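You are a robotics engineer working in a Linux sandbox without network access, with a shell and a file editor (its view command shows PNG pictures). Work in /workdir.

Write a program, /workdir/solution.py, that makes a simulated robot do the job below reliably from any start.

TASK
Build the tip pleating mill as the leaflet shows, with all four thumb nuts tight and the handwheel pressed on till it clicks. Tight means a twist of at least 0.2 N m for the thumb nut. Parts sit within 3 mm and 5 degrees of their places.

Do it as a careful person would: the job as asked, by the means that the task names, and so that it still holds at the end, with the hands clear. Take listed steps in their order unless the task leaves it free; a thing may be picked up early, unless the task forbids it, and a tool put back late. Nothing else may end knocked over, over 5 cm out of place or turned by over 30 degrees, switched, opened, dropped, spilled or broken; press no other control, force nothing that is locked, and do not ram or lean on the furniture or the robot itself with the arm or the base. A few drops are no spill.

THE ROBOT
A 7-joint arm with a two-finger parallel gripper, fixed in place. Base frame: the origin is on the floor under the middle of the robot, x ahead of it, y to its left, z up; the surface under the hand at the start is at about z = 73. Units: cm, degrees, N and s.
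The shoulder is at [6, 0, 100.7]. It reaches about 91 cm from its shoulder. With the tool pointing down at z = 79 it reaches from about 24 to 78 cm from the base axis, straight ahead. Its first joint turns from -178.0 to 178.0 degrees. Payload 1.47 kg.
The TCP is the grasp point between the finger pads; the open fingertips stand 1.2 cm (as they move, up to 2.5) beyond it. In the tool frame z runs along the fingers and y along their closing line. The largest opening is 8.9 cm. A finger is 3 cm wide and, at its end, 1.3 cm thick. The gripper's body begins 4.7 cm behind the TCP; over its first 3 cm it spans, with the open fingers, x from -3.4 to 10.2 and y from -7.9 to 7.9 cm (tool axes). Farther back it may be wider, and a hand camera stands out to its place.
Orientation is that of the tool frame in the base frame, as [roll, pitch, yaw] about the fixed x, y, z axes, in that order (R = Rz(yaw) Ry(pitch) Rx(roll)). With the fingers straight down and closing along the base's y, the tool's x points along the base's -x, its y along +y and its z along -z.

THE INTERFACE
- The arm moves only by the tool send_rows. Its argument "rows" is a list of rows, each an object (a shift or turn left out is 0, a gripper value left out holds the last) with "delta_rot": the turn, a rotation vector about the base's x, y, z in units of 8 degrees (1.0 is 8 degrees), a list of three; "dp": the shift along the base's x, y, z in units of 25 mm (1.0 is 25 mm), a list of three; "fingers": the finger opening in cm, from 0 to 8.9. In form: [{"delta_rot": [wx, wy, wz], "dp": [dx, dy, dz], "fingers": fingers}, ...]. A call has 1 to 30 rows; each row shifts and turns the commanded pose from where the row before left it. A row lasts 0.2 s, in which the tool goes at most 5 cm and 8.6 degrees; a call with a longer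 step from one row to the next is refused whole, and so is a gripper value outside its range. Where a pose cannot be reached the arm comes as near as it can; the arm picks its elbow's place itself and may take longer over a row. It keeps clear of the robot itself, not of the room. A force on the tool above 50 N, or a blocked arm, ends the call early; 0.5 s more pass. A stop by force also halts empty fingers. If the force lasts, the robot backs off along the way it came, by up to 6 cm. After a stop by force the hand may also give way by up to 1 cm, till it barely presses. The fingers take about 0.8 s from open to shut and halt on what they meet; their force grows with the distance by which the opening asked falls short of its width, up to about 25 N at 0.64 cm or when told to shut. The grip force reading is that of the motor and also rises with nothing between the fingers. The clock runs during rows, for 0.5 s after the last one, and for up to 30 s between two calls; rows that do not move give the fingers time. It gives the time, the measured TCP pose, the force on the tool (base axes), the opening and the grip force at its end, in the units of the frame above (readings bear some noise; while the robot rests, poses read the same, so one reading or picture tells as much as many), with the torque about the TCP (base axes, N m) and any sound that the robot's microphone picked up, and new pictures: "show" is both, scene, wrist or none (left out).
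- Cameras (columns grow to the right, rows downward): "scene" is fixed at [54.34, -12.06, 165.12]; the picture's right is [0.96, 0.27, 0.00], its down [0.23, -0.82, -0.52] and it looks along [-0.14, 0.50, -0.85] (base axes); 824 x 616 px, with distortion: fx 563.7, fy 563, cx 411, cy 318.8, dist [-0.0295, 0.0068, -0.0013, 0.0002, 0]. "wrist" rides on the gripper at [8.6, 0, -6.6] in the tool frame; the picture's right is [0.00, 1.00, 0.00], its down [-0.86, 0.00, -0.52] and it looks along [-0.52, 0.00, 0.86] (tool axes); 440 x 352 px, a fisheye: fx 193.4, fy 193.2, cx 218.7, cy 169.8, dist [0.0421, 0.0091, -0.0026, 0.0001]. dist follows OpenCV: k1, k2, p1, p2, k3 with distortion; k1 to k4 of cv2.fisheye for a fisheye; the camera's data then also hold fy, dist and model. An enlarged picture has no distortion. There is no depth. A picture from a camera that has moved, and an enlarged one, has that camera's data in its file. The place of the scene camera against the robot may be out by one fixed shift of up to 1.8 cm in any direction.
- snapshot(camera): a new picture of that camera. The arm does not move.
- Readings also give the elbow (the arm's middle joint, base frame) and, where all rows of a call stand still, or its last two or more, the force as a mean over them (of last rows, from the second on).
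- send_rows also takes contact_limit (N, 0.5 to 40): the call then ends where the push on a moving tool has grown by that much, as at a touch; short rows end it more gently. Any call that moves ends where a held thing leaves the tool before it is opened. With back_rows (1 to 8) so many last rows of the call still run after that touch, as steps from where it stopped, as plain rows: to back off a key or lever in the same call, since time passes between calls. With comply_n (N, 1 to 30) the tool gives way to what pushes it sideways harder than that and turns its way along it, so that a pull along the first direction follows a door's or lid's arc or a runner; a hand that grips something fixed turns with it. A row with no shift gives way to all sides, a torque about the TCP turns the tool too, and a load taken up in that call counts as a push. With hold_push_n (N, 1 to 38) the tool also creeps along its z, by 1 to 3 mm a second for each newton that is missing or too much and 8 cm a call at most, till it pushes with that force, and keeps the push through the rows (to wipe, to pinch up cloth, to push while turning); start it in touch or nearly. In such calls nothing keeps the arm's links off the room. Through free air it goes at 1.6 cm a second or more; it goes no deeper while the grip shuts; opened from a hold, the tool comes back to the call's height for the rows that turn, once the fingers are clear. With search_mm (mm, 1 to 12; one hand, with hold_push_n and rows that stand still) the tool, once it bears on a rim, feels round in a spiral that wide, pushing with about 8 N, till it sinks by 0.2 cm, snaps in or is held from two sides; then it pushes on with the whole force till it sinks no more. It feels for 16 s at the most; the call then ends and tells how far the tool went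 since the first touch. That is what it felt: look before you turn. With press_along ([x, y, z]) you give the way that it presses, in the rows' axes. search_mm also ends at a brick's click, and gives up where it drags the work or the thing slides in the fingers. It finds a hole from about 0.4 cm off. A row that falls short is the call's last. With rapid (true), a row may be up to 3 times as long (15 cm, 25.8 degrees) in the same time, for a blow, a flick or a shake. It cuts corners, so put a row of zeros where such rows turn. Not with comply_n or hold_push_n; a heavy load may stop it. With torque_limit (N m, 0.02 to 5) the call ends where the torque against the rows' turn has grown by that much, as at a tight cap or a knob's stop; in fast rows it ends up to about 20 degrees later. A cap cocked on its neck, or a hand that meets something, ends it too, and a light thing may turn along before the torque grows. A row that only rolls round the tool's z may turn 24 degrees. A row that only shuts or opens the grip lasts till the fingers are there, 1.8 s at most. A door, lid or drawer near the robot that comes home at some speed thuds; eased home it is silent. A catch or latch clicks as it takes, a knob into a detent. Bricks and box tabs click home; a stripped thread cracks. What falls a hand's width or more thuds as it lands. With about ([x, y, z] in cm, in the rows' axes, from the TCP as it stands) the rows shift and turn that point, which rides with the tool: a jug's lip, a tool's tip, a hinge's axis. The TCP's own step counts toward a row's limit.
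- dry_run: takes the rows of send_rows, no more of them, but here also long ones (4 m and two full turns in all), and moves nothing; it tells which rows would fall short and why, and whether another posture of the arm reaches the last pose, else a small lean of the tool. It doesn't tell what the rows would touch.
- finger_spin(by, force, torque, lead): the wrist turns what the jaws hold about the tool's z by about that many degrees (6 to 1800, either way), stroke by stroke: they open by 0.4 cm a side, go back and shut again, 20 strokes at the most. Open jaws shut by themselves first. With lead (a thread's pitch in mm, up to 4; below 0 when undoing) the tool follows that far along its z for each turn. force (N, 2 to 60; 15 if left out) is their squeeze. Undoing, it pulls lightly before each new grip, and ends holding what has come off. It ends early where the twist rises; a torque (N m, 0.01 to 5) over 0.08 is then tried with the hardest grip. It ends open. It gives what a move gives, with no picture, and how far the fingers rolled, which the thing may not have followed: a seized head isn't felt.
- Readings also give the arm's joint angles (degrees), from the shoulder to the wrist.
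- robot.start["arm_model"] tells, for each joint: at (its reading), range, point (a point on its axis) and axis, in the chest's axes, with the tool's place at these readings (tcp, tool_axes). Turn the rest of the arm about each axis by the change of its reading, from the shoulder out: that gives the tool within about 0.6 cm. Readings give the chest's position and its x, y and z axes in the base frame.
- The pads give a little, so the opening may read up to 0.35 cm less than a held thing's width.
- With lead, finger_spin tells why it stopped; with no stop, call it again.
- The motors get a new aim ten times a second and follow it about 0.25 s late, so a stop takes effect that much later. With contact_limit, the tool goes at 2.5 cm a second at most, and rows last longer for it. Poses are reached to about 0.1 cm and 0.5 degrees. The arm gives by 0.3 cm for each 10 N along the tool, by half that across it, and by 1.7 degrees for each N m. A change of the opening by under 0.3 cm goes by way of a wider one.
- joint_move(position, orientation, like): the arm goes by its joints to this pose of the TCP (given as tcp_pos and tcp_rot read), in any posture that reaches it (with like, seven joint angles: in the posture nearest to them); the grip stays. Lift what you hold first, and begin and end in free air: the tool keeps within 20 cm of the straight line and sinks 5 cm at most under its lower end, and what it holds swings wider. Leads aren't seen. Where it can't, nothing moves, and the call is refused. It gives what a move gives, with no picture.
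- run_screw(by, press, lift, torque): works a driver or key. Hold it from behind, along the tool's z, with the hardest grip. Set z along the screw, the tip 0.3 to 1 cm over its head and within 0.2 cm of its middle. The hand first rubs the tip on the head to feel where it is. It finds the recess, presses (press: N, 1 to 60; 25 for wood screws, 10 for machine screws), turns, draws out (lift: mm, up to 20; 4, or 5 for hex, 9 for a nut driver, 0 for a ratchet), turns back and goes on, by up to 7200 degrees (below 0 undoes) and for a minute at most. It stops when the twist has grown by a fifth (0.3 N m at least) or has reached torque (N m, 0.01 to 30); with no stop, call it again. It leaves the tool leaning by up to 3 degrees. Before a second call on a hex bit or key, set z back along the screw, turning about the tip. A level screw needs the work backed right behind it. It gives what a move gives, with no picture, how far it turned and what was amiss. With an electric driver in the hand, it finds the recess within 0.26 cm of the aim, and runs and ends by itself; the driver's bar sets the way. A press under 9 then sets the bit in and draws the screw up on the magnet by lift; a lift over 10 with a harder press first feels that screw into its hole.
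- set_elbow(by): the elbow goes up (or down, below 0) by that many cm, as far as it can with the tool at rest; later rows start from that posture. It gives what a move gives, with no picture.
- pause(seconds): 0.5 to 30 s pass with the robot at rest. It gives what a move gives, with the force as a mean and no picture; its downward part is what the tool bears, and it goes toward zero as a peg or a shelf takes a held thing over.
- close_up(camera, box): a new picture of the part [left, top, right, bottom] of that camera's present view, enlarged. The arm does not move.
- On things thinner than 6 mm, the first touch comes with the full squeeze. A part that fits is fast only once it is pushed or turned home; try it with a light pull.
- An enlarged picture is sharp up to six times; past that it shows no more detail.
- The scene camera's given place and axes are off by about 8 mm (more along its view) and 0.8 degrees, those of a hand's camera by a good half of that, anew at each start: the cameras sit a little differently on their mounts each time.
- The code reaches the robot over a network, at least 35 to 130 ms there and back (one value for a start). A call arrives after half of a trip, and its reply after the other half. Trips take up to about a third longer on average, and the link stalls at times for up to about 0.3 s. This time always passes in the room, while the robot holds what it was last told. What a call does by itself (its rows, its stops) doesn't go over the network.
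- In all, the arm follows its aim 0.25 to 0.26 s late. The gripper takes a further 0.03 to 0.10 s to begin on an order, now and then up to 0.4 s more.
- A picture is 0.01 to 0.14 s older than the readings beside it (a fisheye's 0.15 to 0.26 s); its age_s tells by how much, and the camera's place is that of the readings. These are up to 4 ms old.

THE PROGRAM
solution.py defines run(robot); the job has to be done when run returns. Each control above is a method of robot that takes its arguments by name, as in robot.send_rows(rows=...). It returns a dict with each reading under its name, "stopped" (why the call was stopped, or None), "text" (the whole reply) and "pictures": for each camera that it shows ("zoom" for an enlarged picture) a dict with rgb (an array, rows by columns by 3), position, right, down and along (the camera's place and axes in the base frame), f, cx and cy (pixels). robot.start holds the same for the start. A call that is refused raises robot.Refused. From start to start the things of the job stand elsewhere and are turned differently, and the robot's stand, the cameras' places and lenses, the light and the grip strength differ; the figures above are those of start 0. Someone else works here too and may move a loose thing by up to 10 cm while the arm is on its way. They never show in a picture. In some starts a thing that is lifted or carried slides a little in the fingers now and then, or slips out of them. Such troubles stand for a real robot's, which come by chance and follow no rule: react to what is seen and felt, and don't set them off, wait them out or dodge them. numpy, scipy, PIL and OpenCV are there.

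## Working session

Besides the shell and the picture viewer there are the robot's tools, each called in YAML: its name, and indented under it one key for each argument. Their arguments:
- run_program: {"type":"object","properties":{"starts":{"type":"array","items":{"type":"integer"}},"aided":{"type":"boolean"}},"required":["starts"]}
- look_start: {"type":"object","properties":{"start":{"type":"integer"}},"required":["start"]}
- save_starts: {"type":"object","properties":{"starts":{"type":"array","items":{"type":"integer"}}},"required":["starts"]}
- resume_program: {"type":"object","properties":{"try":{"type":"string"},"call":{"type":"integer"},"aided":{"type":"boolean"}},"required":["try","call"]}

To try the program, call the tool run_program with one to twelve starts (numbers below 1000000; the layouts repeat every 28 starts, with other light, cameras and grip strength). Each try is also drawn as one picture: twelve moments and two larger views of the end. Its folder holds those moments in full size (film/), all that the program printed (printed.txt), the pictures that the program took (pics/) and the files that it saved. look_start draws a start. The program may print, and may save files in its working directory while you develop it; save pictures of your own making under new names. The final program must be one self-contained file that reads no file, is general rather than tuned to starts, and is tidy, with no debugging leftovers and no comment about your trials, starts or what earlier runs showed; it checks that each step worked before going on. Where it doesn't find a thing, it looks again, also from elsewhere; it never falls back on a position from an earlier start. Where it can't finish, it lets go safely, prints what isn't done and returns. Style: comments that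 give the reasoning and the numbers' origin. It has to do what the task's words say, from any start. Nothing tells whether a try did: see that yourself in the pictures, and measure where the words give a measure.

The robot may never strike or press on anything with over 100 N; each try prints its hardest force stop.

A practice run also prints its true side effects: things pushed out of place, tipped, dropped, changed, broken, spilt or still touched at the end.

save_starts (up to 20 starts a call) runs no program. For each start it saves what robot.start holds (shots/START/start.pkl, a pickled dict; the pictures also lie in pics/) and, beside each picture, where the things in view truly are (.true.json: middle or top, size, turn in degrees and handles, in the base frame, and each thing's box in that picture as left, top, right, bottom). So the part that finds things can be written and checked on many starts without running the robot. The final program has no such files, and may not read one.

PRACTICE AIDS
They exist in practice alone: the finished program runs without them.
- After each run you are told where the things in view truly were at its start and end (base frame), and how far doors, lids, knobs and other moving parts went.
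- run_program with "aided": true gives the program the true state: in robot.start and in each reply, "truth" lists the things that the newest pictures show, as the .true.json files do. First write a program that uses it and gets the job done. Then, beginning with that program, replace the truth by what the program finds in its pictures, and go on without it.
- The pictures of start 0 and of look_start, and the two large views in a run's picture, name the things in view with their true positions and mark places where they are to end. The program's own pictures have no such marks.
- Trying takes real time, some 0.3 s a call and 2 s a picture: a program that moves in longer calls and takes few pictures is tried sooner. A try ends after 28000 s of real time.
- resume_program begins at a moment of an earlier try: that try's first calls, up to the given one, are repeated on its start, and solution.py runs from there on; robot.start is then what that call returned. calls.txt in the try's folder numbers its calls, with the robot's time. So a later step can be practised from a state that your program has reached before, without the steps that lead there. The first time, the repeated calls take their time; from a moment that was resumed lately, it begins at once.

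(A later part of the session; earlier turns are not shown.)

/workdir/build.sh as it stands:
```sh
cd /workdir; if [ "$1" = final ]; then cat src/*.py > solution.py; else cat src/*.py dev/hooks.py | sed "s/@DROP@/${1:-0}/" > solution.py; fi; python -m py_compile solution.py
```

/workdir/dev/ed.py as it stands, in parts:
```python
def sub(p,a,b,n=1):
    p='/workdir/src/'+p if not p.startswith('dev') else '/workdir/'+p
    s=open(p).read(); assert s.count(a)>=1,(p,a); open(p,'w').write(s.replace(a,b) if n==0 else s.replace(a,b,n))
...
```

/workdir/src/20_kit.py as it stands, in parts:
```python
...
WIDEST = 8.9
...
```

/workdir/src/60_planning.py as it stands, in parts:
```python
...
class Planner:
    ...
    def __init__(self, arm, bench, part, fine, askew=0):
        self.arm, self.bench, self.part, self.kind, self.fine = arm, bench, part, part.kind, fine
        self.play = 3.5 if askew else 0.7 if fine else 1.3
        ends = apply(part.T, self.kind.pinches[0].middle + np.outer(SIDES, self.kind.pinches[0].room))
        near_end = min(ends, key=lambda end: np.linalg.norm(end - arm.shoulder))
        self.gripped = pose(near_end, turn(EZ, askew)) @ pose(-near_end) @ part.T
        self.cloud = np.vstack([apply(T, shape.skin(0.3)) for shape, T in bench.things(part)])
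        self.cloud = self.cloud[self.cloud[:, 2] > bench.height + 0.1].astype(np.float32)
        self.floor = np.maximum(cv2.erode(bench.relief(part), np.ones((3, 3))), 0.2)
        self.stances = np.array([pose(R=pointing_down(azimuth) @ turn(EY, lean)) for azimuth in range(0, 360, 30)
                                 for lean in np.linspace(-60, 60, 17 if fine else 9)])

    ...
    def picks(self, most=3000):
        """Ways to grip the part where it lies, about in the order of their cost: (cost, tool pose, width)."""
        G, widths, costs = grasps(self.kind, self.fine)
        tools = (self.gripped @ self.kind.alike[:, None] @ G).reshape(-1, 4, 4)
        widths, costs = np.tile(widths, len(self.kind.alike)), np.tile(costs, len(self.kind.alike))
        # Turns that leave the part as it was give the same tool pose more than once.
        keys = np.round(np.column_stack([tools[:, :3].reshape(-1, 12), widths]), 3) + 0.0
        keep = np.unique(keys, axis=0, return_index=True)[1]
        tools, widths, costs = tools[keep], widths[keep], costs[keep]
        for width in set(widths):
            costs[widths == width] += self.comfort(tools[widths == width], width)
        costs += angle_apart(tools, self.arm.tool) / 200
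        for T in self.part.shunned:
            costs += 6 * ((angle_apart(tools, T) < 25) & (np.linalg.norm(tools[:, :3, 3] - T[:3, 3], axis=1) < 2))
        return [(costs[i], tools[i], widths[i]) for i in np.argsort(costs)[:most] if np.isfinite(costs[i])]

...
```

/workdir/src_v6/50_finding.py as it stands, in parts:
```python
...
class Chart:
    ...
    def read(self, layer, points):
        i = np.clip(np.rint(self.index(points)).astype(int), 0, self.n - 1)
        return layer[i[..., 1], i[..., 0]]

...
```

```bash
cd /workdir; for s in 227 232; do grep -E "plan|take|grip|NOT AT|stopped|send_rows" runs/037_start$s/log.txt | cut -c1-200 | awk '!/stopped in row.*touch/ || 1' | head -90; echo; done
```

```text
[18 28s] plan brown block FINE ASKEW [-26.3  -7.3   0. ] direct w1.8 lean 0 spin 5 slack 20.5 cost 5.1 (5.5s)
[21 57s] plan brown block FINE ASKEW [-26.2  -7.3   0. ] direct w1.8 lean 0 spin 5 slack 20.5 cost 4.8 (3.8s)
[24 67s] grip brown block  sup 0.65/0.65 d [-0.07 -0.01 -0.03] rot 0.0 
[25 70s] take brown block True o 1.8 J7 9/-5 off [-0.19 -0.18  2.04]
[32 87s] plan brown block FINE ASKEW [-29.    9.3   0. ] direct w1.8 lean 0 spin 10 slack 6.4 cost 6.8 (5.4s)
[35 96s] plan brown block FINE ASKEW [-29.1   9.3   0. ] direct w1.8 lean 0 spin 11 slack 6.4 cost 6.6 (4.4s)
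[38 107s] !! grip brown block SLID sup 0.35/0.65 d [ 0.75  0.03 -0.  ] rot -0.3 
[39 109s] take brown block True o 1.8 J7 1/-11 off [-0.11  0.    2.06]
[43 116s]     send_rows ['stopped in row 30: the force on the tool changed by as much as was asked; the commanded pose now lies on the r'] F [-0.5, 0.6, 0.4] o 1.8
[46 126s] plan steel roller   [17.3  7.8  2.2] direct w3.0 lean 0 spin -63 slack 13.9 cost 1.8 (1.1s)
[49 131s] plan steel roller   [17.3  7.7  2.3] direct w3.0 lean 0 spin -63 slack 14.0 cost 1.3 (0.5s)
[52 140s] grip steel roller  sup 0.61/0.62 d [-0.03  0.01 -0.02] rot -0.0 
[53 143s] take steel roller True o 2.92 J7 66/63 off [0.04 0.07 1.99]
[57 149s]     send_rows ['stopped in row 30: the force on the tool changed by as much as was asked; the commanded pose now lies on the r'] F [0.4, -0.1, -2.6] o 2.92
[60 159s] plan white block FINE ASKEW [-17.  -9.   0.] direct w1.8 lean 0 spin 24 slack 27.8 cost 4.6 (14.1s)
[63 180s] plan white block FINE ASKEW [-17.   -8.9   0. ] direct w1.8 lean 0 spin 24 slack 27.8 cost 3.9 (8.5s)
[66 195s] grip white block  sup 0.69/0.69 d [-0.1   0.04 -0.03] rot 0.0 
[67 198s] take white block True o 1.83 J7 -14/-23 off [-0.02  0.05  2.02]
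[71 204s]     send_rows ['stopped in row 25: the force on the tool changed by as much as was asked; the commanded pose now lies on the r'] F [1.3, 0.3, 1.4] o 1.83
[74 214s] plan white block FINE ASKEW [-28.2  26.8   0. ] aside[-27.   3.   0.] w7.6 lean 30 spin -14 slack 1.4 cost 11.3 (2.7s)
[77 220s] plan white block FINE ASKEW [-27.8  26.2   0. ] aside[-27.   3.   0.] w7.6 lean 30 spin -15 slack 2.1 cost 10.7 (2.9s)
[81 233s] !! take white block False o 8.87 J7 33/16 off [-0.12  0.02  6.48]
[81 233s] plan white block   [-27.8  26.2   0. ] aside[-27.   2.   0.] w7.6 lean 60 spin -71 slack 0.5 cost 16.7 (0.6s)
[98 262s] plan white block   [-28.8  28.6   0. ] aside[-27.   3.   0.] w1.8 lean 45 spin -19 slack 1.0 cost 12.2 (0.7s)
[101 297s] plan white block   [-28.8  28.5   0. ] aside[-27.   3.   0.] w1.8 lean 45 spin -19 slack 1.0 cost 11.5 (0.7s)
[104 304s] grip white block  sup 0.69/0.69 d [ 0.04 -0.01  0.03] rot 0.0 
[105 306s] take white block True o 1.79 J7 5/19 off [-1.21 -0.12  1.34]
[108 312s]     send_rows ['stopped in row 27: the force on the tool changed by as much as was asked; the commanded pose now lies on the r'] F [-0.3, 0.1, 1.0] o 1.79
[110 322s] plan white block   [-26.6   2.7   0. ] direct w1.8 lean 0 spin -77 slack 10.7 cost 2.3 (0.6s)
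[125 344s] plan white block   [-26.5   2.6   0. ] direct w1.8 lean 0 spin 103 slack 10.8 cost 2.6 (1.1s)
[128 373s] plan white block   [-26.5   2.6   0. ] direct w1.8 lean 0 spin 103 slack 10.8 cost 2.4 (0.7s)
[131 380s] grip white block  sup 0.68/0.69 d [ 0.04 -0.01 -0.1 ] rot -0.0 
[132 382s] take white block True o 1.79 J7 -106/-103 off [-0.14 -0.02  2.03]
[139 400s] plan brass roller FINE ASKEW [15.6 13.6  2.2] direct w3.0 lean 0 spin -45 slack 8.0 cost 2.1 (3.6s)
[142 408s] plan brass roller FINE ASKEW [15.6 13.5  2.3] direct w3.0 lean 0 spin -46 slack 8.1 cost 1.8 (3.7s)
[145 419s] grip brass roller  sup 0.48/0.55 d [ 0.21 -0.02 -0.48] rot 0.0 
[146 422s] take brass roller True o 2.88 J7 28/46 off [ 0.04 -0.06  1.97]
[153 435s] plan blue block FINE ASKEW [-14.3  11.4   0. ] direct w1.8 lean 0 spin -116 slack 8.4 cost 5.1 (14.5s)
[156 453s] plan blue block FINE ASKEW [-14.3  11.4   0. ] direct w1.8 lean 0 spin -116 slack 8.4 cost 5.1 (13.0s)
[159 473s] !! grip blue block SLID sup 0.40/0.66 d [ 0.62  0.04 -0.03] rot 0.1 
[160 476s] take blue block True o 1.79 J7 96/115 off [0.02 0.28 2.06]
[164 483s]     send_rows ['stopped in row 15: the force on the tool changed by as much as was asked; the commanded pose now lies on the r'] F [-0.8, -0.2, 0.5] o 1.79
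[167 490s] plan blue block FINE ASKEW [-38.5  -3.3   0. ] direct w7.6 lean 0 spin -85 slack 7.7 cost 4.5 (4.7s)
[170 499s] plan blue block FINE ASKEW [-38.5  -3.3   0. ] direct w7.6 lean 0 spin -85 slack 7.7 cost 4.3 (3.7s)
[174 513s] !! take blue block False o 8.89 J7 72/85 off [-0.16  0.04  6.59]
[174 513s] plan blue block   [-38.5  -3.3   0. ] direct w7.6 lean 0 spin -118 slack 8.1 cost 3.2 (0.9s)
[189 534s] plan blue block   [-38.1  -1.9   0. ] direct w7.6 lean 0 spin 8 slack 7.3 cost 3.7 (1.2s)
[192 567s] plan blue block   [-38.1  -1.9   0. ] direct w7.6 lean 0 spin 8 slack 7.3 cost 3.1 (1.0s)
[195 575s] grip blue block  sup 0.70/0.70 d [ 0.02 -0.01  0.  ] rot -0.0 
[196 578s] take blue block True o 7.59 J7 -18/-8 off [0.03 0.04 1.97]
[200 585s]     send_rows ['stopped in row 5: the force on the tool changed by as much as was asked; the commanded pose now lies on the ro'] F [0.1, -1.2, -0.7] o 7.59

[18 27s] plan brown block FINE ASKEW [-16.4 -13.3   0. ] direct w1.8 lean 0 spin -87 slack 28.2 cost 5.1 (7.8s)
[21 58s] plan brown block FINE ASKEW [-16.3 -13.3   0. ] direct w1.8 lean 0 spin -86 slack 28.3 cost 4.9 (5.0s)
[24 70s] grip brown block  sup 0.70/0.70 d [0.14 0.01 0.01] rot -0.0 
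[25 73s] take brown block True o 1.8 J7 90/86 off [-0.1  -0.03  1.78]
[29 79s]     send_rows ['stopped in row 5: the force on the tool changed by as much as was asked; the commanded pose now lies on the ro'] F [-0.4, -0.4, -0.4] o 1.8
[31 82s]     send_rows ['stopped in row 3: the force on the tool changed by as much as was asked; the commanded pose now lies on the ro'] F [-0.6, -1.8, -0.3] o 1.8
[32 83s]     send_rows ['the tool went since the first touch: [-0.05, -0.1, -7.7]', 'stopped in row 5: it sank and bears again, or is held from two sides; the commanded pose is now the measured o'] F 
[32 90s] !! felt brown block ['h: [-0.05, -0.1, -7.7]'] stopped in row 5: it sank and bears agai
[36 95s] plan brown block FINE ASKEW [-34.3  16.1   0. ] direct w1.8 lean 15 spin 30 slack 1.0 cost 10.0 (1.4s)
[39 100s] plan brown block FINE ASKEW [-34.3  15.9   0. ] direct w1.8 lean 15 spin 30 slack 1.1 cost 9.0 (1.2s)
[42 108s] !! grip brown block SLID sup 0.32/0.57 d [0.48 0.08 0.27] rot -1.9 
[43 110s] take brown block True o 1.81 J7 -24/-30 off [-0.48  0.03  1.81]
[47 117s]     send_rows ['stopped in row 5: the force on the tool changed by as much as was asked; the commanded pose now lies on the ro'] F [0.2, 0.5, -1.5] o 1.81
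[49 120s]     send_rows ['stopped in row 3: the force on the tool changed by as much as was asked; the commanded pose now lies on the ro'] F [0.7, 1.4, -2.1] o 1.81
[51 122s]     send_rows ['stopped in row 6: the force on the tool changed by as much as was asked; the commanded pose now lies on the ro'] F [0.0, -1.6, -1.0] o 1.81
[53 125s]     send_rows ['stopped in row 4: the force on the tool changed by as much as was asked; the commanded pose now lies on the ro'] F [0.0, -0.7, -2.2] o 1.81
[58 137s] plan steel roller   [24.8 -1.6  2.2] direct w3.0 lean 0 spin 110 slack 14.4 cost 1.8 (1.0s)
[61 143s] plan steel roller   [24.9 -1.4  2.4] direct w3.0 lean 0 spin 117 slack 14.1 cost 1.1 (0.7s)
[64 152s] grip steel roller  sup 0.47/0.51 d [-0.08  0.    0.08] rot -0.0 
[65 155s] take steel roller True o 2.95 J7 -106/-117 off [-0.03  0.01  1.86]
[69 160s]     send_rows ['stopped in row 30: the force on the tool changed by as much as was asked; the commanded pose now lies on the r'] F [-0.6, -0.2, -2.8] o 2.95
[71 168s]     send_rows ['stopped in row 2: the force on the tool changed by as much as was asked; the commanded pose now lies on the ro'] F [-0.2, -1.2, -3.0] o 2.95
[74 173s] plan white block FINE ASKEW [-16.    1.3   0. ] direct w1.8 lean 0 spin 53 slack 16.5 cost 5.0 (19.1s)
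[77 196s] plan white block FINE ASKEW [-16.1   1.3   0. ] direct w1.8 lean 0 spin 53 slack 16.6 cost 4.9 (15.6s)
[80 218s] !! grip white block SLID sup 0.32/0.70 d [ 0.52 -0.01  0.01] rot -0.0 
[81 221s] take white block True o 1.8 J7 -39/-53 off [-0.01 -0.03  1.97]
[85 227s]     send_rows ['stopped in row 5: the force on the tool changed by as much as was asked; the commanded pose now lies on the ro'] F [-0.7, -0.8, -0.2] o 1.8
[87 230s]     send_rows ['stopped in row 3: the force on the tool changed by as much as was asked; the commanded pose now lies on the ro'] F [-0.1, -0.8, 0.9] o 1.8
[88 231s]     send_rows ['the tool went since the first touch: [0.0, -0.09, -6.12]', 'stopped in row 5: it sank and bears again, or is held from two sides; the commanded pose is now the measured o'] F
[88 237s] !! felt white block ['h: [0.0, -0.09, -6.12]'] stopped in row 5: it sank and bears agai
[92 242s] plan white block FINE ASKEW [-13.6  11.4   0. ] direct w1.8 lean 0 spin -82 slack 6.0 cost 4.3 (15.0s)
[95 261s] plan white block FINE ASKEW [-13.5  11.5   0. ] direct w1.8 lean 0 spin -82 slack 6.0 cost 4.0 (13.0s)
[98 280s] grip white block  sup 0.65/0.65 d [0.42 0.06 0.02] rot 0.0 
[99 283s] take white block True o 1.8 J7 85/82 off [-0.04 -0.05  1.95]
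[103 289s]     send_rows ['stopped in row 5: the force on the tool changed by as much as was asked; the commanded pose now lies on the ro'] F [-0.5, -0.1, 1.1] o 1.8
[105 292s]     send_rows ['stopped in row 3: the force on the tool changed by as much as was asked; the commanded pose now lies on the ro'] F [0.1, 0.0, 0.1] o 1.8
[106 293s]     send_rows ['the tool went since the first touch: [-0.36, -0.41, -6.33]', 'stopped in row 5: it sank and bears again, or is held from two sides; the commanded pose is now the measured o'
[106 304s] !! felt white block [' [-0.36, -0.41, -6.33]'] stopped in row 5: it sank and bears agai
[110 308s] plan brass roller FINE ASKEW [24.5  4.6  2.2] direct w3.0 lean 0 spin -46 slack 8.3 cost 2.1 (3.6s)
[113 316s] plan brass roller FINE ASKEW [24.7  4.6  2.3] direct w3.0 lean 0 spin -46 slack 8.5 cost 1.7 (3.0s)
[116 326s] grip brass roller  sup 0.50/0.52 d [-0.27 -0.   -0.12] rot -0.0 
[117 328s] take brass roller True o 2.93 J7 46/45 off [-0.07 -0.03  2.01]
[121 334s]     send_rows ['stopped in row 20: the force on the tool changed by as much as was asked; the commanded pose now lies on the r'] F [0.3, 0.3, -3.0] o 2.93
[123 340s]     send_rows ['stopped in row 2: the force on the tool changed by as much as was asked; the commanded pose now lies on the ro'] F [0.4, -1.1, -1.6] o 2.93
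[140 370s] plan brass roller   [-0.3  0.1  8.3] direct w3.0 lean 4 spin -90 slack 18.5 cost 1.3 (0.8s)
[143 398s] plan brass roller   [-0.3  0.   8.3] direct w3.0 lean 4 spin -90 slack 18.5 cost 1.1 (0.5s)
[146 405s] grip brass roller  sup 0.50/0.53 d [ 0.09 -0.   -0.06] rot -0.0 
[147 408s] take brass roller True o 2.93 J7 90/91 off [0.05 0.09 1.98]
[154 421s] plan blue block FINE ASKEW [-24.5   1.8   0. ] direct w7.6 lean 0 spin -114 slack 9.0 cost 4.2 (7.7s)
[157 432s] plan blue block FINE ASKEW [-24.6   1.6   0. ] direct w7.6 lean 0 spin -114 slack 9.2 cost 4.2 (4.6s)
[161 446s] !! take blue block False o 8.85 J7 118/113 off [ 0.03 -0.08  6.48]
[161 446s] plan blue block   [-24.6   1.6   0. ] direct w1.8 lean 0 spin -57 slack 10.4 cost 3.8 (1.0s)
[176 470s] plan blue block   [-23.2   2.4  -0.2] direct w1.8 lean 1 spin 69 slack 10.5 cost 4.1 (0.9s)
[179 499s] plan blue block   [-23.2   2.4   0. ] direct w1.8 lean 0 spin 69 slack 10.2 cost 3.7 (0.8s)
[182 506s] grip blue block  sup 0.71/0.71 d [-0.05  0.01  0.02] rot 0.0 
[183 509s] take blue block True o 1.79 J7 -51/-69 off [ 0.05 -0.05  1.99]
[187 516s]     send_rows ['stopped in row 6: the force on the tool changed by as much as was asked; the commanded pose now lies on the ro'] F [-0.2, -1.0, 0.0] o 1.79
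[189 519s]     send_rows ['stopped in row 3: the force on the tool changed by as much as was asked; the commanded pose now lies on the ro'] F [0.4, -1.0, 0.4] o 1.79
[190 520s]     send_rows ['the tool went since the first touch: [-0.01, -0.04, -3.14]', 'stopped in row 5: it sank and bears again, or is held from two sides; the commanded pose is now the measured o'
[190 524s] !! felt blue block [' [-0.01, -0.04, -3.14]'] stopped in row 5: it sank and bears agai
[194 528s] plan blue block FINE ASKEW [-41.4 -11.7   0. ] direct w7.6 lean 0 spin -4 slack 13.4 cost 4.5 (10.1s)
[197 542s] plan blue block FINE ASKEW [-41.2 -11.6   0. ] direct w7.6 lean 0 spin -4 slack 13.5 cost 4.3 (9.1s)
[201 561s] !! take blue block False o 8.9 J7 19/4 off [0.03 0.   6.53]
[201 561s] plan blue block   [-41.2 -11.6   0. ] direct w7.6 lean 0 spin 31 slack 11.8 cost 3.2 (1.0s)
[216 584s] plan blue block   [-41.7 -10.    0. ] direct w7.6 lean 0 spin -94 slack 10.3 cost 3.3 (0.7s)
[219 614s] plan blue block   [-41.7 -10.1   0. ] direct w7.6 lean 0 spin -94 slack 10.4 cost 3.1 (0.6s)
[222 621s] grip blue block  sup 0.67/0.68 d [-0.01  0.    0.07] rot 0.0 
[223 624s] take blue block True o 7.59 J7 104/94 off [-0.02  0.    1.94]
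```

```bash
cd /workdir; python - <<'E'
exec(open('dev/ed.py').read())
sub(P,'''        self.play = 3.5 if askew else 0.7 if fine else 1.3
''','''        self.play = 3.5 if askew else 0.7 if fine else 1.3
        self.widest = 3.0 if askew else WIDEST      # gripped askew by its far ends, a part is only pushed away
''')
sub(P,'''        keep = np.unique(keys, axis=0, return_index=True)[1]
''','''        keep = np.unique(keys, axis=0, return_index=True)[1]
        keep = keep[widths[keep] <= self.widest]
''')
E
grep -n "def picks" -A22 src/60_planning.py | tail -12; timeout 500 python dev/q2.py | tail -4; sh build.sh
```

```text
108-            costs[widths == width] += self.comfort(tools[widths == width], width)
109-        costs += angle_apart(tools, self.arm.tool) / 200
110-        for T in self.part.shunned:
111-            costs += 6 * ((angle_apart(tools, T) < 25) & (np.linalg.norm(tools[:, :3, 3] - T[:3, 3], axis=1) < 2))
112-        return [(costs[i], tools[i], widths[i]) for i in np.argsort(costs)[:most] if np.isfinite(costs[i])]
113-
114-    def best_place(self, pick, width, goals, costs, limit, final):
115-        """The cheapest of some poses to bring the part to, if gripped at `pick`: (cost, pose)."""
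116-        tools = goals @ inverse(self.gripped) @ pick
117-        # A part goes in best with the tool upright; a nut only so, as it is spun about the tool's z.
118-        fair_lean = 50 if not final else 1 if self.kind is NUT else 12
119-        costs = costs + self.comfort(tools, width, fair_lean) + angle_apart(tools, pick) / 300
 [ 0.     0.     0.     1.   ]]
brown block [90.9, 89.4, 87.4, 90.9]
white block [92.2, 91.4, 89.0, 91.8]
feed guide [90.1, 89.4, 87.7, 90.9]
```

run_program:
  starts: [224,225,226,228,229,230,231,233,234,235]

```text
start 224: the program ran to its end; ended at 1276 s after 305 calls; force stops 0; side effects: none; picture: runs/038_start224/film.png
truly, at the start (base frame, cm): brown bearing block middle [49.5, 57.5, 73.7], turned 106.0 degrees; brown bearing block middle [56.1, 51.3, 73.7], turned -105.0 degrees; white bearing block middle [25.1, 51.5, 74.5], turned 160.0 degrees; white bearing block middle [27.3, 72.7, 74.5], turned 93.0 degrees; blue bearing block middle [36.6, 72.5, 74.0], turned 137.0 degrees; blue bearing block middle [34.2, 47.0, 74.0], turned 177.0 degrees; steel roller middle [63.2, 33.9, 75.3], turned 42.0 degrees; brass roller middle [66.6, 39.1, 75.3], turned 42.0 degrees; feed guide middle [62.6, 16.7, 74.0], turned 91.0 degrees; catch tray middle [40.2, 61.5, 74.5], turned -168.0 degrees; handwheel middle [74.3, 29.4, 76.3], turned -138.0 degrees; thumb nut middle [63.2, 5.7, 73.7], turned -123.0 degrees; thumb nut middle [46.6, 19.7, 73.7], turned 138.0 degrees; thumb nut middle [33.2, 30.6, 73.7], turned -10.0 degrees; thumb nut middle [49.7, 28.1, 73.7], turned 35.0 degrees; roller board middle [66.8, 34.6, 73.6], turned -48.0 degrees
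truly, at the end (base frame, cm): brown bearing block middle [39.9, 43.6, 77.3], turned -45.0 degrees; brown bearing block middle [47.8, 35.7, 77.3], turned -45.0 degrees; white bearing block middle [39.9, 43.6, 79.6], turned 135.0 degrees; white bearing block middle [47.8, 35.7, 79.6], turned 135.0 degrees; blue bearing block middle [47.8, 35.7, 82.1], turned 135.0 degrees; blue bearing block middle [39.9, 43.6, 82.1], turned 135.0 degrees; steel roller middle [44.9, 38.6, 78.1], turned 45.0 degrees; brass roller middle [43.8, 39.6, 81.1], turned 45.0 degrees; feed guide middle [39.5, 35.2, 80.0], turned -45.0 degrees; catch tray middle [48.9, 44.8, 75.7], turned 135.0 degrees; handwheel middle [50.6, 32.8, 78.1], turned -135.0 degrees; thumb nut middle [45.8, 33.7, 83.8], turned -106.0 degrees; thumb nut middle [37.9, 41.6, 83.8], turned 169.0 degrees; thumb nut middle [41.9, 45.5, 83.8], turned -27.0 degrees; thumb nut middle [49.8, 37.6, 83.8], turned 3.0 degrees

steps 15 calls 305 real 1792 cpu 140

start 225: the program ran to its end; ended at 2283 s after 606 calls; force stops 0; side effects: none; picture: runs/038_start225/film.png
truly, at the start (base frame, cm): brown bearing block middle [58.1, 48.0, 73.7], turned -137.0 degrees; brown bearing block middle [50.4, 22.8, 73.7], turned -104.0 degrees; white bearing block middle [61.0, 33.4, 74.5], turned 91.0 degrees; white bearing block middle [44.7, 34.5, 74.5], turned -95.0 degrees; blue bearing block middle [61.8, 23.3, 74.0], turned 158.0 degrees; blue bearing block middle [30.3, 28.7, 74.0], turned -30.0 degrees; steel roller middle [50.8, -11.7, 75.3], turned 4.0 degrees; brass roller middle [56.7, -9.8, 75.3], turned 4.0 degrees; feed guide middle [39.8, -16.9, 74.0], turned 38.0 degrees; catch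 tray middle [39.7, 19.9, 74.5], turned 67.0 degrees; handwheel middle [56.7, -22.2, 76.3], turned -176.0 degrees; thumb nut middle [35.1, -8.3, 73.7], turned 92.0 degrees; thumb nut middle [70.1, -29.6, 73.7], turned -73.0 degrees; thumb nut middle [63.9, -29.3, 73.7], turned 31.0 degrees; thumb nut middle [63.4, 2.2, 73.7], turned 162.0 degrees
truly, at the end (base frame, cm): brown bearing block middle [43.9, 1.4, 77.3], turned -90.0 degrees; brown bearing block middle [44.0, 12.5, 77.3], turned -90.0 degrees; white bearing block middle [44.0, 1.4, 79.6], turned 90.0 degrees; white bearing block middle [44.1, 12.6, 79.6], turned -90.0 degrees; blue bearing block middle [44.0, 12.6, 82.1], turned 90.0 degrees; blue bearing block middle [43.9, 1.4, 82.1], turned -90.0 degrees; steel roller middle [44.0, 5.5, 78.1], turned 0.0 degrees; brass roller middle [44.0, 7.1, 81.1], turned -1.0 degrees; feed guide middle [37.8, 7.0, 80.0], turned -91.0 degrees; catch tray middle [51.1, 6.9, 75.7], turned -91.0 degrees; handwheel middle [43.9, -2.6, 78.1], turned 180.0 degrees; thumb nut middle [46.8, 1.4, 83.8], turned 111.0 degrees; thumb nut middle [41.2, 1.4, 83.8], turned -111.0 degrees; thumb nut middle [41.2, 12.6, 83.8], turned -9.0 degrees; thumb nut middle [46.8, 12.6, 83.8], turned 8.0 degrees; roller board middle [53.9, -13.5, 73.6], turned -86.0 degrees
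[424] examine thumb nut False
[439] make_out thumb nut sup 0.42/0.42 4 [-16.2  13.9   1.7] rest 2 tilt 39 
[439] examine thumb nut False
[445] HOLD UNSEEN thumb nut sup 0.37/0.45 d [ 0.19  0.09 -0.33] rot -0.0
[448] HOLD UNSEEN thumb nut sup 0.36/0.41 d [-0.1   0.13 -0.15] rot 0.0
[448] hold thumb nut SWUNG sup 0.36/0.41 d [-0.1   0.13 -0.15] rot 0.0 
[467] make_out thumb nut sup 0.67/0.67 4 [-16.7  13.3  -0.1] rest 0 tilt 5 
[467] examine thumb nut False
steps 15 calls 606 real 3501 cpu 695

start 226: the program ran to its end; ended at 1399 s after 346 calls; force stops 0; side effects: none; picture: runs/038_start226/film.png
truly, at the start (base frame, cm): brown bearing block middle [56.0, 10.2, 73.7], turned 109.0 degrees; brown bearing block middle [69.0, 11.0, 73.7], turned 107.0 degrees; white bearing block middle [72.9, -2.0, 74.5], turned -176.0 degrees; white bearing block middle [63.6, 28.6, 74.5], turned -104.0 degrees; blue bearing block middle [44.1, 18.4, 74.0], turned 40.0 degrees; blue bearing block middle [41.6, 29.6, 74.0], turned 98.0 degrees; steel roller middle [61.7, -21.6, 75.3], turned 1.0 degrees; brass roller middle [67.7, -20.0, 75.3], turned 0.0 degrees; feed guide middle [54.2, -47.3, 74.0], turned 86.0 degrees; catch tray middle [54.8, 40.8, 74.5], turned 130.0 degrees; handwheel middle [67.0, -32.4, 76.3], turned -180.0 degrees; thumb nut middle [47.8, 8.9, 73.7], turned 116.0 degrees; thumb nut middle [81.9, -29.8, 73.7], turned -44.0 degrees; thumb nut middle [66.7, -7.0, 73.7], turned -26.0 degrees; thumb nut middle [42.1, -41.9, 73.7], turned 173.0 degrees
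truly, at the end (base frame, cm): brown bearing block middle [54.1, 2.6, 77.3], turned 90.0 degrees; brown bearing block middle [54.0, -8.7, 77.3], turned 90.0 degrees; white bearing block middle [54.0, 2.6, 79.6], turned -90.0 degrees; white bearing block middle [54.0, -8.7, 79.6], turned -90.0 degrees; blue bearing block middle [54.1, 2.6, 82.1], turned 90.0 degrees; blue bearing block middle [54.1, -8.6, 82.1], turned 90.0 degrees; steel roller middle [54.0, -4.5, 78.1], turned 0.0 degrees; brass roller middle [54.0, -2.9, 81.1], turned 0.0 degrees; feed guide middle [47.9, -3.0, 80.0], turned -90.0 degrees; catch tray middle [61.3, -3.0, 75.7], turned 90.0 degrees; handwheel middle [54.0, -12.6, 78.1], turned 180.0 degrees; thumb nut middle [56.8, 2.6, 83.8], turned 87.0 degrees; thumb nut middle [51.2, 2.6, 83.8], turned -17.0 degrees; thumb nut middle [56.8, -8.6, 83.8], turned -56.0 degrees; thumb nut middle [51.2, -8.6, 83.8], turned 80.0 degrees
[199] make_out thumb nut sup 0.71/0.71 4 [34.7 -2.1  0. ] rest 0 tilt 0 
[207] SLIP thumb nut [15.57 -2.05 12.63] o 0.01
[211] survey wrist +thumb[31. -2.] missing - 1.6s
[220] make_out thumb nut sup 0.73/0.73 4 [31.  -2.2  0. ] rest 0 tilt 0 
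[259] make_out thumb nut sup 0.74/0.74 4 [ 38.9 -11.8   0. ] rest 0 tilt 0 
[259] examine thumb nut False
[328] make_out feed guide sup 0.69/0.69 4 [44.3  0.4  0. ] rest 0 tilt 0 
[328] examine feed guide False
steps 15 calls 346 real 2057 cpu 245

start 228: the program ran to its end; ended at 1328 s after 321 calls; force stops 0; side effects: none; picture: runs/038_start228/film.png
truly, at the start (base frame, cm): brown bearing block middle [24.5, 66.6, 73.7], turned -46.0 degrees; brown bearing block middle [59.3, 53.2, 73.7], turned 57.0 degrees; white bearing block middle [35.7, 51.2, 74.5], turned 128.0 degrees; white bearing block middle [40.7, 64.3, 74.5], turned 138.0 degrees; blue bearing block middle [33.8, 57.0, 74.0], turned 148.0 degrees; blue bearing block middle [27.8, 37.9, 74.0], turned -157.0 degrees; steel roller middle [62.2, 29.9, 75.3], turned 42.0 degrees; brass roller middle [65.7, 35.1, 75.3], turned 42.0 degrees; feed guide middle [82.2, 13.5, 74.0], turned -153.0 degrees; catch tray middle [23.2, 47.8, 74.5], turned 118.0 degrees; handwheel middle [73.3, 25.3, 76.3], turned -138.0 degrees; thumb nut middle [57.1, 6.3, 73.7], turned -49.0 degrees; thumb nut middle [37.0, 27.0, 73.7], turned -127.0 degrees; thumb nut middle [44.8, 21.2, 73.7], turned -104.0 degrees; thumb nut middle [52.1, 30.1, 73.7], turned -131.0 degrees
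truly, at the end (base frame, cm): brown bearing block middle [47.8, 35.6, 77.3], turned -45.0 degrees; brown bearing block middle [39.9, 43.6, 77.3], turned 135.0 degrees; white bearing block middle [39.9, 43.6, 79.6], turned 135.0 degrees; white bearing block middle [47.8, 35.6, 79.6], turned 135.0 degrees; blue bearing block middle [47.8, 35.6, 82.1], turned 135.0 degrees; blue bearing block middle [39.8, 43.5, 82.1], turned 135.0 degrees; steel roller middle [44.9, 38.5, 78.1], turned 45.0 degrees; brass roller middle [43.9, 39.6, 81.1], turned 45.0 degrees; feed guide middle [39.5, 35.2, 80.0], turned -45.0 degrees; catch tray middle [49.0, 44.7, 75.7], turned 135.0 degrees; handwheel middle [50.6, 32.8, 78.1], turned -135.0 degrees; thumb nut middle [45.8, 33.7, 83.8], turned -101.0 degrees; thumb nut middle [49.8, 37.6, 83.8], turned 170.0 degrees; thumb nut middle [37.9, 41.6, 83.8], turned -150.0 degrees; thumb nut middle [41.9, 45.5, 83.8], turned -164.0 degrees
[118] survey wrist thumb[ 14. -14.]>[ 14. -12.] missing - 0.8s
[175] take thumb nut False o 3.87 J7 -20/-21 off [-0.14  0.04  6.53]
[177] survey wrist thumb[  4. -14.]>[  6. -19.] missing - 1.1s
[177] examine thumb nut False
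[179] survey wrist thumb[  6. -19.]>[ -4. -15.] missing - 1.3s
[179] examine thumb nut False
[194] make_out thumb nut sup 0.71/0.71 4 [ -3.9 -15.1   0. ] rest 0 tilt 0 
[194] examine thumb nut False
steps 15 calls 321 real 1939 cpu 166

start 229: the program ran to its end; ended at 1953 s after 525 calls; force stops 0; side effects: none; picture: runs/038_start229/film.png
truly, at the start (base frame, cm): brown bearing block middle [27.4, 25.3, 73.7], turned -90.0 degrees; brown bearing block middle [26.5, 34.5, 73.7], turned 120.0 degrees; white bearing block middle [36.7, 45.7, 74.5], turned 17.0 degrees; white bearing block middle [48.5, 45.3, 74.5], turned 74.0 degrees; blue bearing block middle [39.2, 59.1, 74.0], turned 163.0 degrees; blue bearing block middle [56.8, 38.2, 74.0], turned -83.0 degrees; steel roller middle [57.9, 6.6, 75.3], turned 40.0 degrees; brass roller middle [61.5, 11.7, 75.3], turned 40.0 degrees; feed guide middle [87.2, 17.9, 74.0], turned 164.0 degrees; catch tray middle [16.2, 40.3, 74.5], turned 81.0 degrees; handwheel middle [68.9, 1.7, 76.3], turned -140.0 degrees; thumb nut middle [51.1, -1.8, 73.7], turned -38.0 degrees; thumb nut middle [67.6, -10.5, 73.7], turned -78.0 degrees; thumb nut middle [63.8, 28.4, 73.7], turned 145.0 degrees; thumb nut middle [39.5, 30.3, 73.7], turned 30.0 degrees; roller board middle [61.6, 7.1, 73.6], turned -50.0 degrees
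truly, at the end (base frame, cm): brown bearing block middle [43.4, 25.9, 77.3], turned 135.0 degrees; brown bearing block middle [51.4, 18.0, 77.3], turned 135.0 degrees; white bearing block middle [51.4, 18.0, 79.6], turned -45.0 degrees; white bearing block middle [43.4, 25.9, 79.6], turned -45.0 degrees; blue bearing block middle [51.4, 17.9, 82.1], turned 135.0 degrees; blue bearing block middle [43.5, 25.8, 82.1], turned -45.0 degrees; steel roller middle [48.4, 20.9, 78.1], turned 45.0 degrees; brass roller middle [47.4, 22.0, 81.1], turned 45.0 degrees; feed guide middle [43.0, 17.5, 80.0], turned -45.0 degrees; catch tray middle [52.5, 27.0, 75.7], turned 135.0 degrees; handwheel middle [54.2, 15.2, 78.1], turned -135.0 degrees; thumb nut middle [41.4, 23.9, 83.8], turned -50.0 degrees; thumb nut middle [49.4, 16.0, 83.8], turned -115.0 degrees; thumb nut middle [53.3, 20.0, 83.8], turned -179.0 degrees; thumb nut middle [45.4, 27.9, 83.8], turned 6.0 degrees; roller board middle [61.5, 7.1, 73.6], turned -50.0 degrees
[280] make_out white block sup 0.69/0.69 4 [-40.2   4.2   3. ] rest 0 tilt 0 
[280] examine white block False
[308] felt white block ['ch: [-0.1, 0.0, -6.16]'] stopped in row 5: it sank and bears agai
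[321] hold brass roller SLID sup 0.68/0.68 d [-0.01  0.    0.5 ] rot -0.0 
[363] survey wrist thumb[-9. -0.]>[-12.   0.] missing - 0.5s
[372] make_out thumb nut sup 0.65/0.65 4 [-11.5   0.5   0. ] rest 0 tilt 0 
[372] examine thumb nut False
[453] felt thumb nut ['h: [-0.19, 0.0, -0.72]'] stopped in row 5: it sank and bears agai
steps 15 calls 525 real 2968 cpu 488

start 230: the program ran to its end; ended at 1400 s after 337 calls; force stops 0; side effects: none; picture: runs/038_start230/film.png
truly, at the start (base frame, cm): brown bearing block middle [24.4, 33.3, 73.7], turned -5.0 degrees; brown bearing block middle [34.1, 60.6, 73.7], turned -125.0 degrees; white bearing block middle [31.4, 53.8, 74.5], turned -92.0 degrees; white bearing block middle [12.9, 51.6, 74.5], turned -55.0 degrees; blue bearing block middle [28.6, 65.4, 74.0], turned 127.0 degrees; blue bearing block middle [34.5, 41.3, 74.0], turned -10.0 degrees; steel roller middle [65.4, 19.9, 75.3], turned 43.0 degrees; brass roller middle [68.7, 25.1, 75.3], turned 43.0 degrees; feed guide middle [45.6, 13.9, 74.0], turned -129.0 degrees; catch tray middle [26.9, 44.3, 74.5], turned 38.0 degrees; handwheel middle [76.5, 15.5, 76.3], turned -137.0 degrees; thumb nut middle [65.5, 37.8, 73.7], turned -175.0 degrees; thumb nut middle [49.5, 20.0, 73.7], turned 164.0 degrees; thumb nut middle [30.6, 25.8, 73.7], turned 24.0 degrees; thumb nut middle [54.4, 28.2, 73.7], turned -70.0 degrees
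truly, at the end (base frame, cm): brown bearing block middle [39.9, 36.5, 77.3], turned -45.0 degrees; brown bearing block middle [47.8, 28.6, 77.3], turned 135.0 degrees; white bearing block middle [39.9, 36.6, 79.6], turned 135.0 degrees; white bearing block middle [47.9, 28.6, 79.6], turned 135.0 degrees; blue bearing block middle [47.8, 28.5, 82.1], turned 135.0 degrees; blue bearing block middle [39.9, 36.6, 82.1], turned -45.0 degrees; steel roller middle [44.9, 31.5, 78.1], turned 45.0 degrees; brass roller middle [43.9, 32.5, 81.1], turned 45.0 degrees; feed guide middle [39.5, 28.2, 80.0], turned -45.0 degrees; catch tray middle [48.8, 37.6, 75.7], turned -45.0 degrees; handwheel middle [50.7, 25.8, 78.1], turned -135.0 degrees; thumb nut middle [45.8, 26.6, 83.8], turned 170.0 degrees; thumb nut middle [49.8, 30.6, 83.8], turned 142.0 degrees; thumb nut middle [37.9, 34.5, 83.8], turned 4.0 degrees; thumb nut middle [41.9, 38.5, 83.8], turned -102.0 degrees
[64] hold brown block SLID sup 0.73/0.72 d [-0.01  0.    0.21] rot -0.0 
[105] SLIP white block [-14.13  -3.86  13.82] o 0.0
[109] survey wrist +white[-25.  -7.] missing - 1.8s
[118] make_out white block sup 0.63/0.63 4 [-25.6  -6.6   0.9] rest 1 tilt 0 
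[146] make_out white block sup 0.67/0.67 4 [-35.   -7.9   3. ] rest 0 tilt 0 
[146] examine white block False
[155] hold white block SLID sup 0.80/0.81 d [-0.    0.01  0.26] rot -0.0 
[169] hold brass roller SLID sup 0.66/0.68 d [-0.02 -0.02  0.35] rot 0.0 
steps 15 calls 337 real 2104 cpu 218

start 231: the program ran to its end; ended at 1304 s after 291 calls; force stops 0; side effects: none; picture: runs/038_start231/film.png
truly, at the start (base frame, cm): brown bearing block middle [32.5, 15.1, 73.7], turned -139.0 degrees; brown bearing block middle [21.8, 32.8, 73.7], turned 47.0 degrees; white bearing block middle [9.6, 39.0, 74.5], turned 156.0 degrees; white bearing block middle [20.1, 48.4, 74.5], turned 44.0 degrees; blue bearing block middle [45.8, 46.9, 74.0], turned -61.0 degrees; blue bearing block middle [6.9, 52.8, 74.0], turned 26.0 degrees; steel roller middle [63.4, 15.6, 75.3], turned 41.0 degrees; brass roller middle [66.9, 20.7, 75.3], turned 41.0 degrees; feed guide middle [63.7, -3.3, 74.0], turned -75.0 degrees; catch tray middle [26.6, 56.0, 74.5], turned -141.0 degrees; handwheel middle [74.3, 10.8, 76.3], turned -139.0 degrees; thumb nut middle [41.2, 10.9, 73.7], turned 140.0 degrees; thumb nut middle [51.9, 5.9, 73.7], turned -23.0 degrees; thumb nut middle [30.4, 39.9, 73.7], turned -26.0 degrees; thumb nut middle [67.9, 31.2, 73.7], turned -149.0 degrees
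truly, at the end (base frame, cm): brown bearing block middle [44.3, 25.1, 77.3], turned 135.0 degrees; brown bearing block middle [36.4, 33.0, 77.3], turned 135.0 degrees; white bearing block middle [44.3, 25.0, 79.6], turned 135.0 degrees; white bearing block middle [36.3, 33.0, 79.6], turned -45.0 degrees; blue bearing block middle [36.3, 32.9, 82.1], turned -45.0 degrees; blue bearing block middle [44.2, 25.0, 82.1], turned -45.0 degrees; steel roller middle [41.4, 28.0, 78.1], turned 45.0 degrees; brass roller middle [40.2, 29.0, 81.1], turned 45.0 degrees; feed guide middle [35.9, 24.7, 80.0], turned -45.0 degrees; catch tray middle [45.4, 34.0, 75.7], turned 135.0 degrees; handwheel middle [47.1, 22.3, 78.1], turned -135.0 degrees; thumb nut middle [46.2, 27.0, 83.8], turned 122.0 degrees; thumb nut middle [34.4, 31.0, 83.8], turned -58.0 degrees; thumb nut middle [38.3, 34.9, 83.8], turned -50.0 degrees; thumb nut middle [42.3, 23.1, 83.8], turned -159.0 degrees
[81] take white block False o 3.07 J7 17/19 off [-0.08 -0.05  6.51]
[83] survey wrist white[-29. -15.]>[-20. -15.] missing - 1.2s
[83] examine white block False
[100] make_out white block sup 0.66/0.66 4 [-19.6 -14.6   3. ] rest 0 tilt 0 
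[100] examine white block False
steps 15 calls 291 real 1936 cpu 160

start 233: the program ran to its end; ended at 1581 s after 388 calls; force stops 0; side effects: none; picture: runs/038_start233/film.png
truly, at the start (base frame, cm): brown bearing block middle [30.8, 43.6, 73.7], turned -49.0 degrees; brown bearing block middle [24.2, 54.3, 73.7], turned -28.0 degrees; white bearing block middle [20.0, 40.5, 74.5], turned -81.0 degrees; white bearing block middle [42.0, 53.1, 74.5], turned 56.0 degrees; blue bearing block middle [35.7, 59.6, 74.0], turned 141.0 degrees; blue bearing block middle [29.9, 71.3, 74.0], turned 116.0 degrees; steel roller middle [59.9, 22.6, 75.3], turned 34.0 degrees; brass roller middle [64.0, 27.2, 75.3], turned 34.0 degrees; feed guide middle [64.5, 0.3, 74.0], turned -8.0 degrees; catch tray middle [24.4, 31.9, 74.5], turned 123.0 degrees; handwheel middle [70.2, 16.5, 76.3], turned -146.0 degrees; thumb nut middle [56.2, 12.2, 73.7], turned -43.0 degrees; thumb nut middle [34.6, 39.0, 73.7], turned 163.0 degrees; thumb nut middle [44.9, 17.5, 73.7], turned -102.0 degrees; thumb nut middle [80.8, 28.1, 73.7], turned 2.0 degrees
truly, at the end (base frame, cm): brown bearing block middle [39.9, 36.5, 77.3], turned -45.0 degrees; brown bearing block middle [47.8, 28.6, 77.3], turned -45.0 degrees; white bearing block middle [47.9, 28.6, 79.6], turned -45.0 degrees; white bearing block middle [39.9, 36.5, 79.6], turned -45.0 degrees; blue bearing block middle [39.8, 36.5, 82.1], turned 135.0 degrees; blue bearing block middle [47.8, 28.5, 82.1], turned 135.0 degrees; steel roller middle [44.9, 31.5, 78.1], turned 45.0 degrees; brass roller middle [43.9, 32.5, 81.1], turned 45.0 degrees; feed guide middle [39.5, 28.2, 80.0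], turned -45.0 degrees; catch tray middle [48.9, 37.6, 75.7], turned 135.0 degrees; handwheel middle [50.6, 25.8, 78.1], turned -135.0 degrees; thumb nut middle [37.9, 34.5, 83.8], turned -58.0 degrees; thumb nut middle [41.9, 38.5, 83.8], turned 137.0 degrees; thumb nut middle [49.8, 30.6, 83.8], turned -133.0 degrees; thumb nut middle [45.8, 26.6, 83.8], turned 1.0 degrees
[347] GO FAILED [ 20.73 -12.52  23.77] [19.5  -9.25 11.15] [62.4, 65.4, -104.5, 107.6, -103.1, -94.3, 175.6]
[349] NOT AT [-1.48 -7.14 14.59] [30.81 -3.17 48.91] [63.3, 65.0, -106.0, 107.9, -103.6, -93.9, 175.6] [22.48, 20.99, 11
[351] GO FAILED [ 20.79 -12.64  24.66] [16.8  -6.55 10.07] [63.3, 65.0, -105.9, 107.9, -103.6, -93.9, 175.6]
[354] UNTWIST [63.0, 65.3, -107.2, 107.8, -103.3, -94.9, 175.7] > [14.5, -11.4, -3.0, 109.4, -0.5, 81.9, 0.5]
[356] survey wrist feed [ 19. -10.]>[ 22. -12.] missing - 0.4s
[356] examine feed guide False
[371] make_out feed guide sup 0.68/0.68 4 [ 21.6 -12.5   0. ] rest 0 tilt 0 
[371] examine feed guide False
steps 15 calls 388 real 2330 cpu 362

start 234: the program ran to its end; ended at 1520 s after 370 calls; force stops 0; side effects: none; picture: runs/038_start234/film.png
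truly, at the start (base frame, cm): brown bearing block middle [54.3, 47.6, 73.7], turned -159.0 degrees; brown bearing block middle [27.2, 69.5, 73.7], turned -95.0 degrees; white bearing block middle [21.5, 42.0, 74.5], turned -12.0 degrees; white bearing block middle [30.9, 42.7, 74.5], turned -35.0 degrees; blue bearing block middle [21.9, 55.5, 74.0], turned -89.0 degrees; blue bearing block middle [15.3, 69.1, 74.0], turned 89.0 degrees; steel roller middle [57.1, 22.9, 75.3], turned 53.0 degrees; brass roller middle [59.4, 28.6, 75.3], turned 53.0 degrees; feed guide middle [68.9, 3.4, 74.0], turned 64.0 degrees; catch tray middle [38.1, 53.6, 74.5], turned -168.0 degrees; handwheel middle [68.8, 20.6, 76.3], turned -127.0 degrees; thumb nut middle [52.9, 15.4, 73.7], turned -37.0 degrees; thumb nut middle [55.0, 9.2, 73.7], turned -170.0 degrees; thumb nut middle [47.7, 18.1, 73.7], turned 149.0 degrees; thumb nut middle [63.1, 37.5, 73.7], turned 158.0 degrees
truly, at the end (base frame, cm): brown bearing block middle [36.4, 40.1, 77.3], turned 135.0 degrees; brown bearing block middle [44.3, 32.1, 77.3], turned -45.0 degrees; white bearing block middle [44.3, 32.1, 79.6], turned 135.0 degrees; white bearing block middle [36.4, 40.0, 79.6], turned -45.0 degrees; blue bearing block middle [36.4, 40.1, 82.1], turned -45.0 degrees; blue bearing block middle [44.2, 32.1, 82.1], turned 135.0 degrees; steel roller middle [41.4, 35.1, 78.1], turned 45.0 degrees; brass roller middle [40.3, 36.1, 81.1], turned 45.0 degrees; feed guide middle [36.0, 31.6, 80.0], turned -45.0 degrees; catch tray middle [45.4, 41.3, 75.7], turned 135.0 degrees; handwheel middle [47.1, 29.3, 78.1], turned -135.0 degrees; thumb nut middle [34.4, 38.0, 83.8], turned -12.0 degrees; thumb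 nut middle [42.3, 30.1, 83.8], turned 152.0 degrees; thumb nut middle [46.2, 34.1, 83.8], turned 101.0 degrees; thumb nut middle [38.3, 42.0, 83.8], turned 171.0 degrees
[75] felt brown block [' [-0.04, -0.07, -7.63]'] stopped in row 5: it sank and bears agai
[127] SLIP white block [-0.2  -2.43 18.68] o 0.0
[131] survey wrist +white[-18.  -5.] missing - 2.1s
[140] make_out white block sup 0.68/0.68 4 [-17.6  -5.3   0.9] rest 1 tilt 0 
[169] make_out white block sup 0.74/0.74 4 [-19.2  -8.4   3. ] rest 0 tilt 0 
[169] examine white block False
[348] hold catch tray SLID sup 0.63/0.63 d [-0.22  0.04  0.22] rot 0.0 
steps 15 calls 370 real 2257 cpu 208

start 235: the program ran to its end; ended at 1321 s after 310 calls; force stops 0; side effects: none; picture: runs/038_start235/film.png
truly, at the start (base frame, cm): brown bearing block middle [33.0, 34.6, 73.7], turned 51.0 degrees; brown bearing block middle [34.8, 42.6, 73.7], turned 32.0 degrees; white bearing block middle [19.2, 48.9, 74.5], turned -107.0 degrees; white bearing block middle [57.8, 37.7, 74.5], turned -158.0 degrees; blue bearing block middle [49.5, 38.7, 74.0], turned -132.0 degrees; blue bearing block middle [20.7, 33.4, 74.0], turned 89.0 degrees; steel roller middle [66.8, 10.9, 75.3], turned 45.0 degrees; brass roller middle [69.9, 16.2, 75.3], turned 45.0 degrees; feed guide middle [65.1, -4.3, 74.0], turned 134.0 degrees; catch tray middle [41.2, 53.8, 74.5], turned 168.0 degrees; handwheel middle [78.1, 6.9, 76.3], turned -135.0 degrees; thumb nut middle [59.0, 7.0, 73.7], turned 40.0 degrees; thumb nut middle [65.3, 26.9, 73.7], turned 136.0 degrees; thumb nut middle [66.8, -13.7, 73.7], turned 167.0 degrees; thumb nut middle [39.2, 9.9, 73.7], turned -94.0 degrees
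truly, at the end (base frame, cm): brown bearing block middle [43.4, 25.9, 77.3], turned 135.0 degrees; brown bearing block middle [51.3, 17.9, 77.3], turned -45.0 degrees; white bearing block middle [51.4, 17.9, 79.6], turned -45.0 degrees; white bearing block middle [43.4, 25.9, 79.6], turned 135.0 degrees; blue bearing block middle [43.4, 25.8, 82.1], turned 135.0 degrees; blue bearing block middle [51.4, 18.0, 82.1], turned 135.0 degrees; steel roller middle [48.5, 20.8, 78.1], turned 45.0 degrees; brass roller middle [47.5, 21.8, 81.1], turned 45.0 degrees; feed guide middle [43.0, 17.5, 80.0], turned -45.0 degrees; catch tray middle [52.4, 27.0, 75.7], turned 135.0 degrees; handwheel middle [54.2, 15.0, 78.1], turned -135.0 degrees; thumb nut middle [41.4, 23.9, 83.8], turned -2.0 degrees; thumb nut middle [53.3, 20.0, 83.8], turned 37.0 degrees; thumb nut middle [49.4, 16.0, 83.8], turned 115.0 degrees; thumb nut middle [45.4, 27.9, 83.8], turned -123.0 degrees
[41] hold brown block SLID sup 0.71/0.71 d [ 0.01 -0.    0.26] rot 0.0 
[258] SLIP feed guide [20.66 -5.87  9.98] o 0.01
[262] survey wrist +feed [26. -6.] missing - 2.1s
[271] make_out feed guide sup 0.66/0.66 4 [25.6 -6.3  0. ] rest 0 tilt 0 
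[280] SLIP feed guide [18.85 -5.83  9.3 ] o 0.0
[284] survey wrist +feed [25. -6.] missing - 2.4s
[293] make_out feed guide sup 0.64/0.64 4 [24.6 -5.9 -0.1] rest 0 tilt 1 
steps 15 calls 310 real 1883 cpu 181
```

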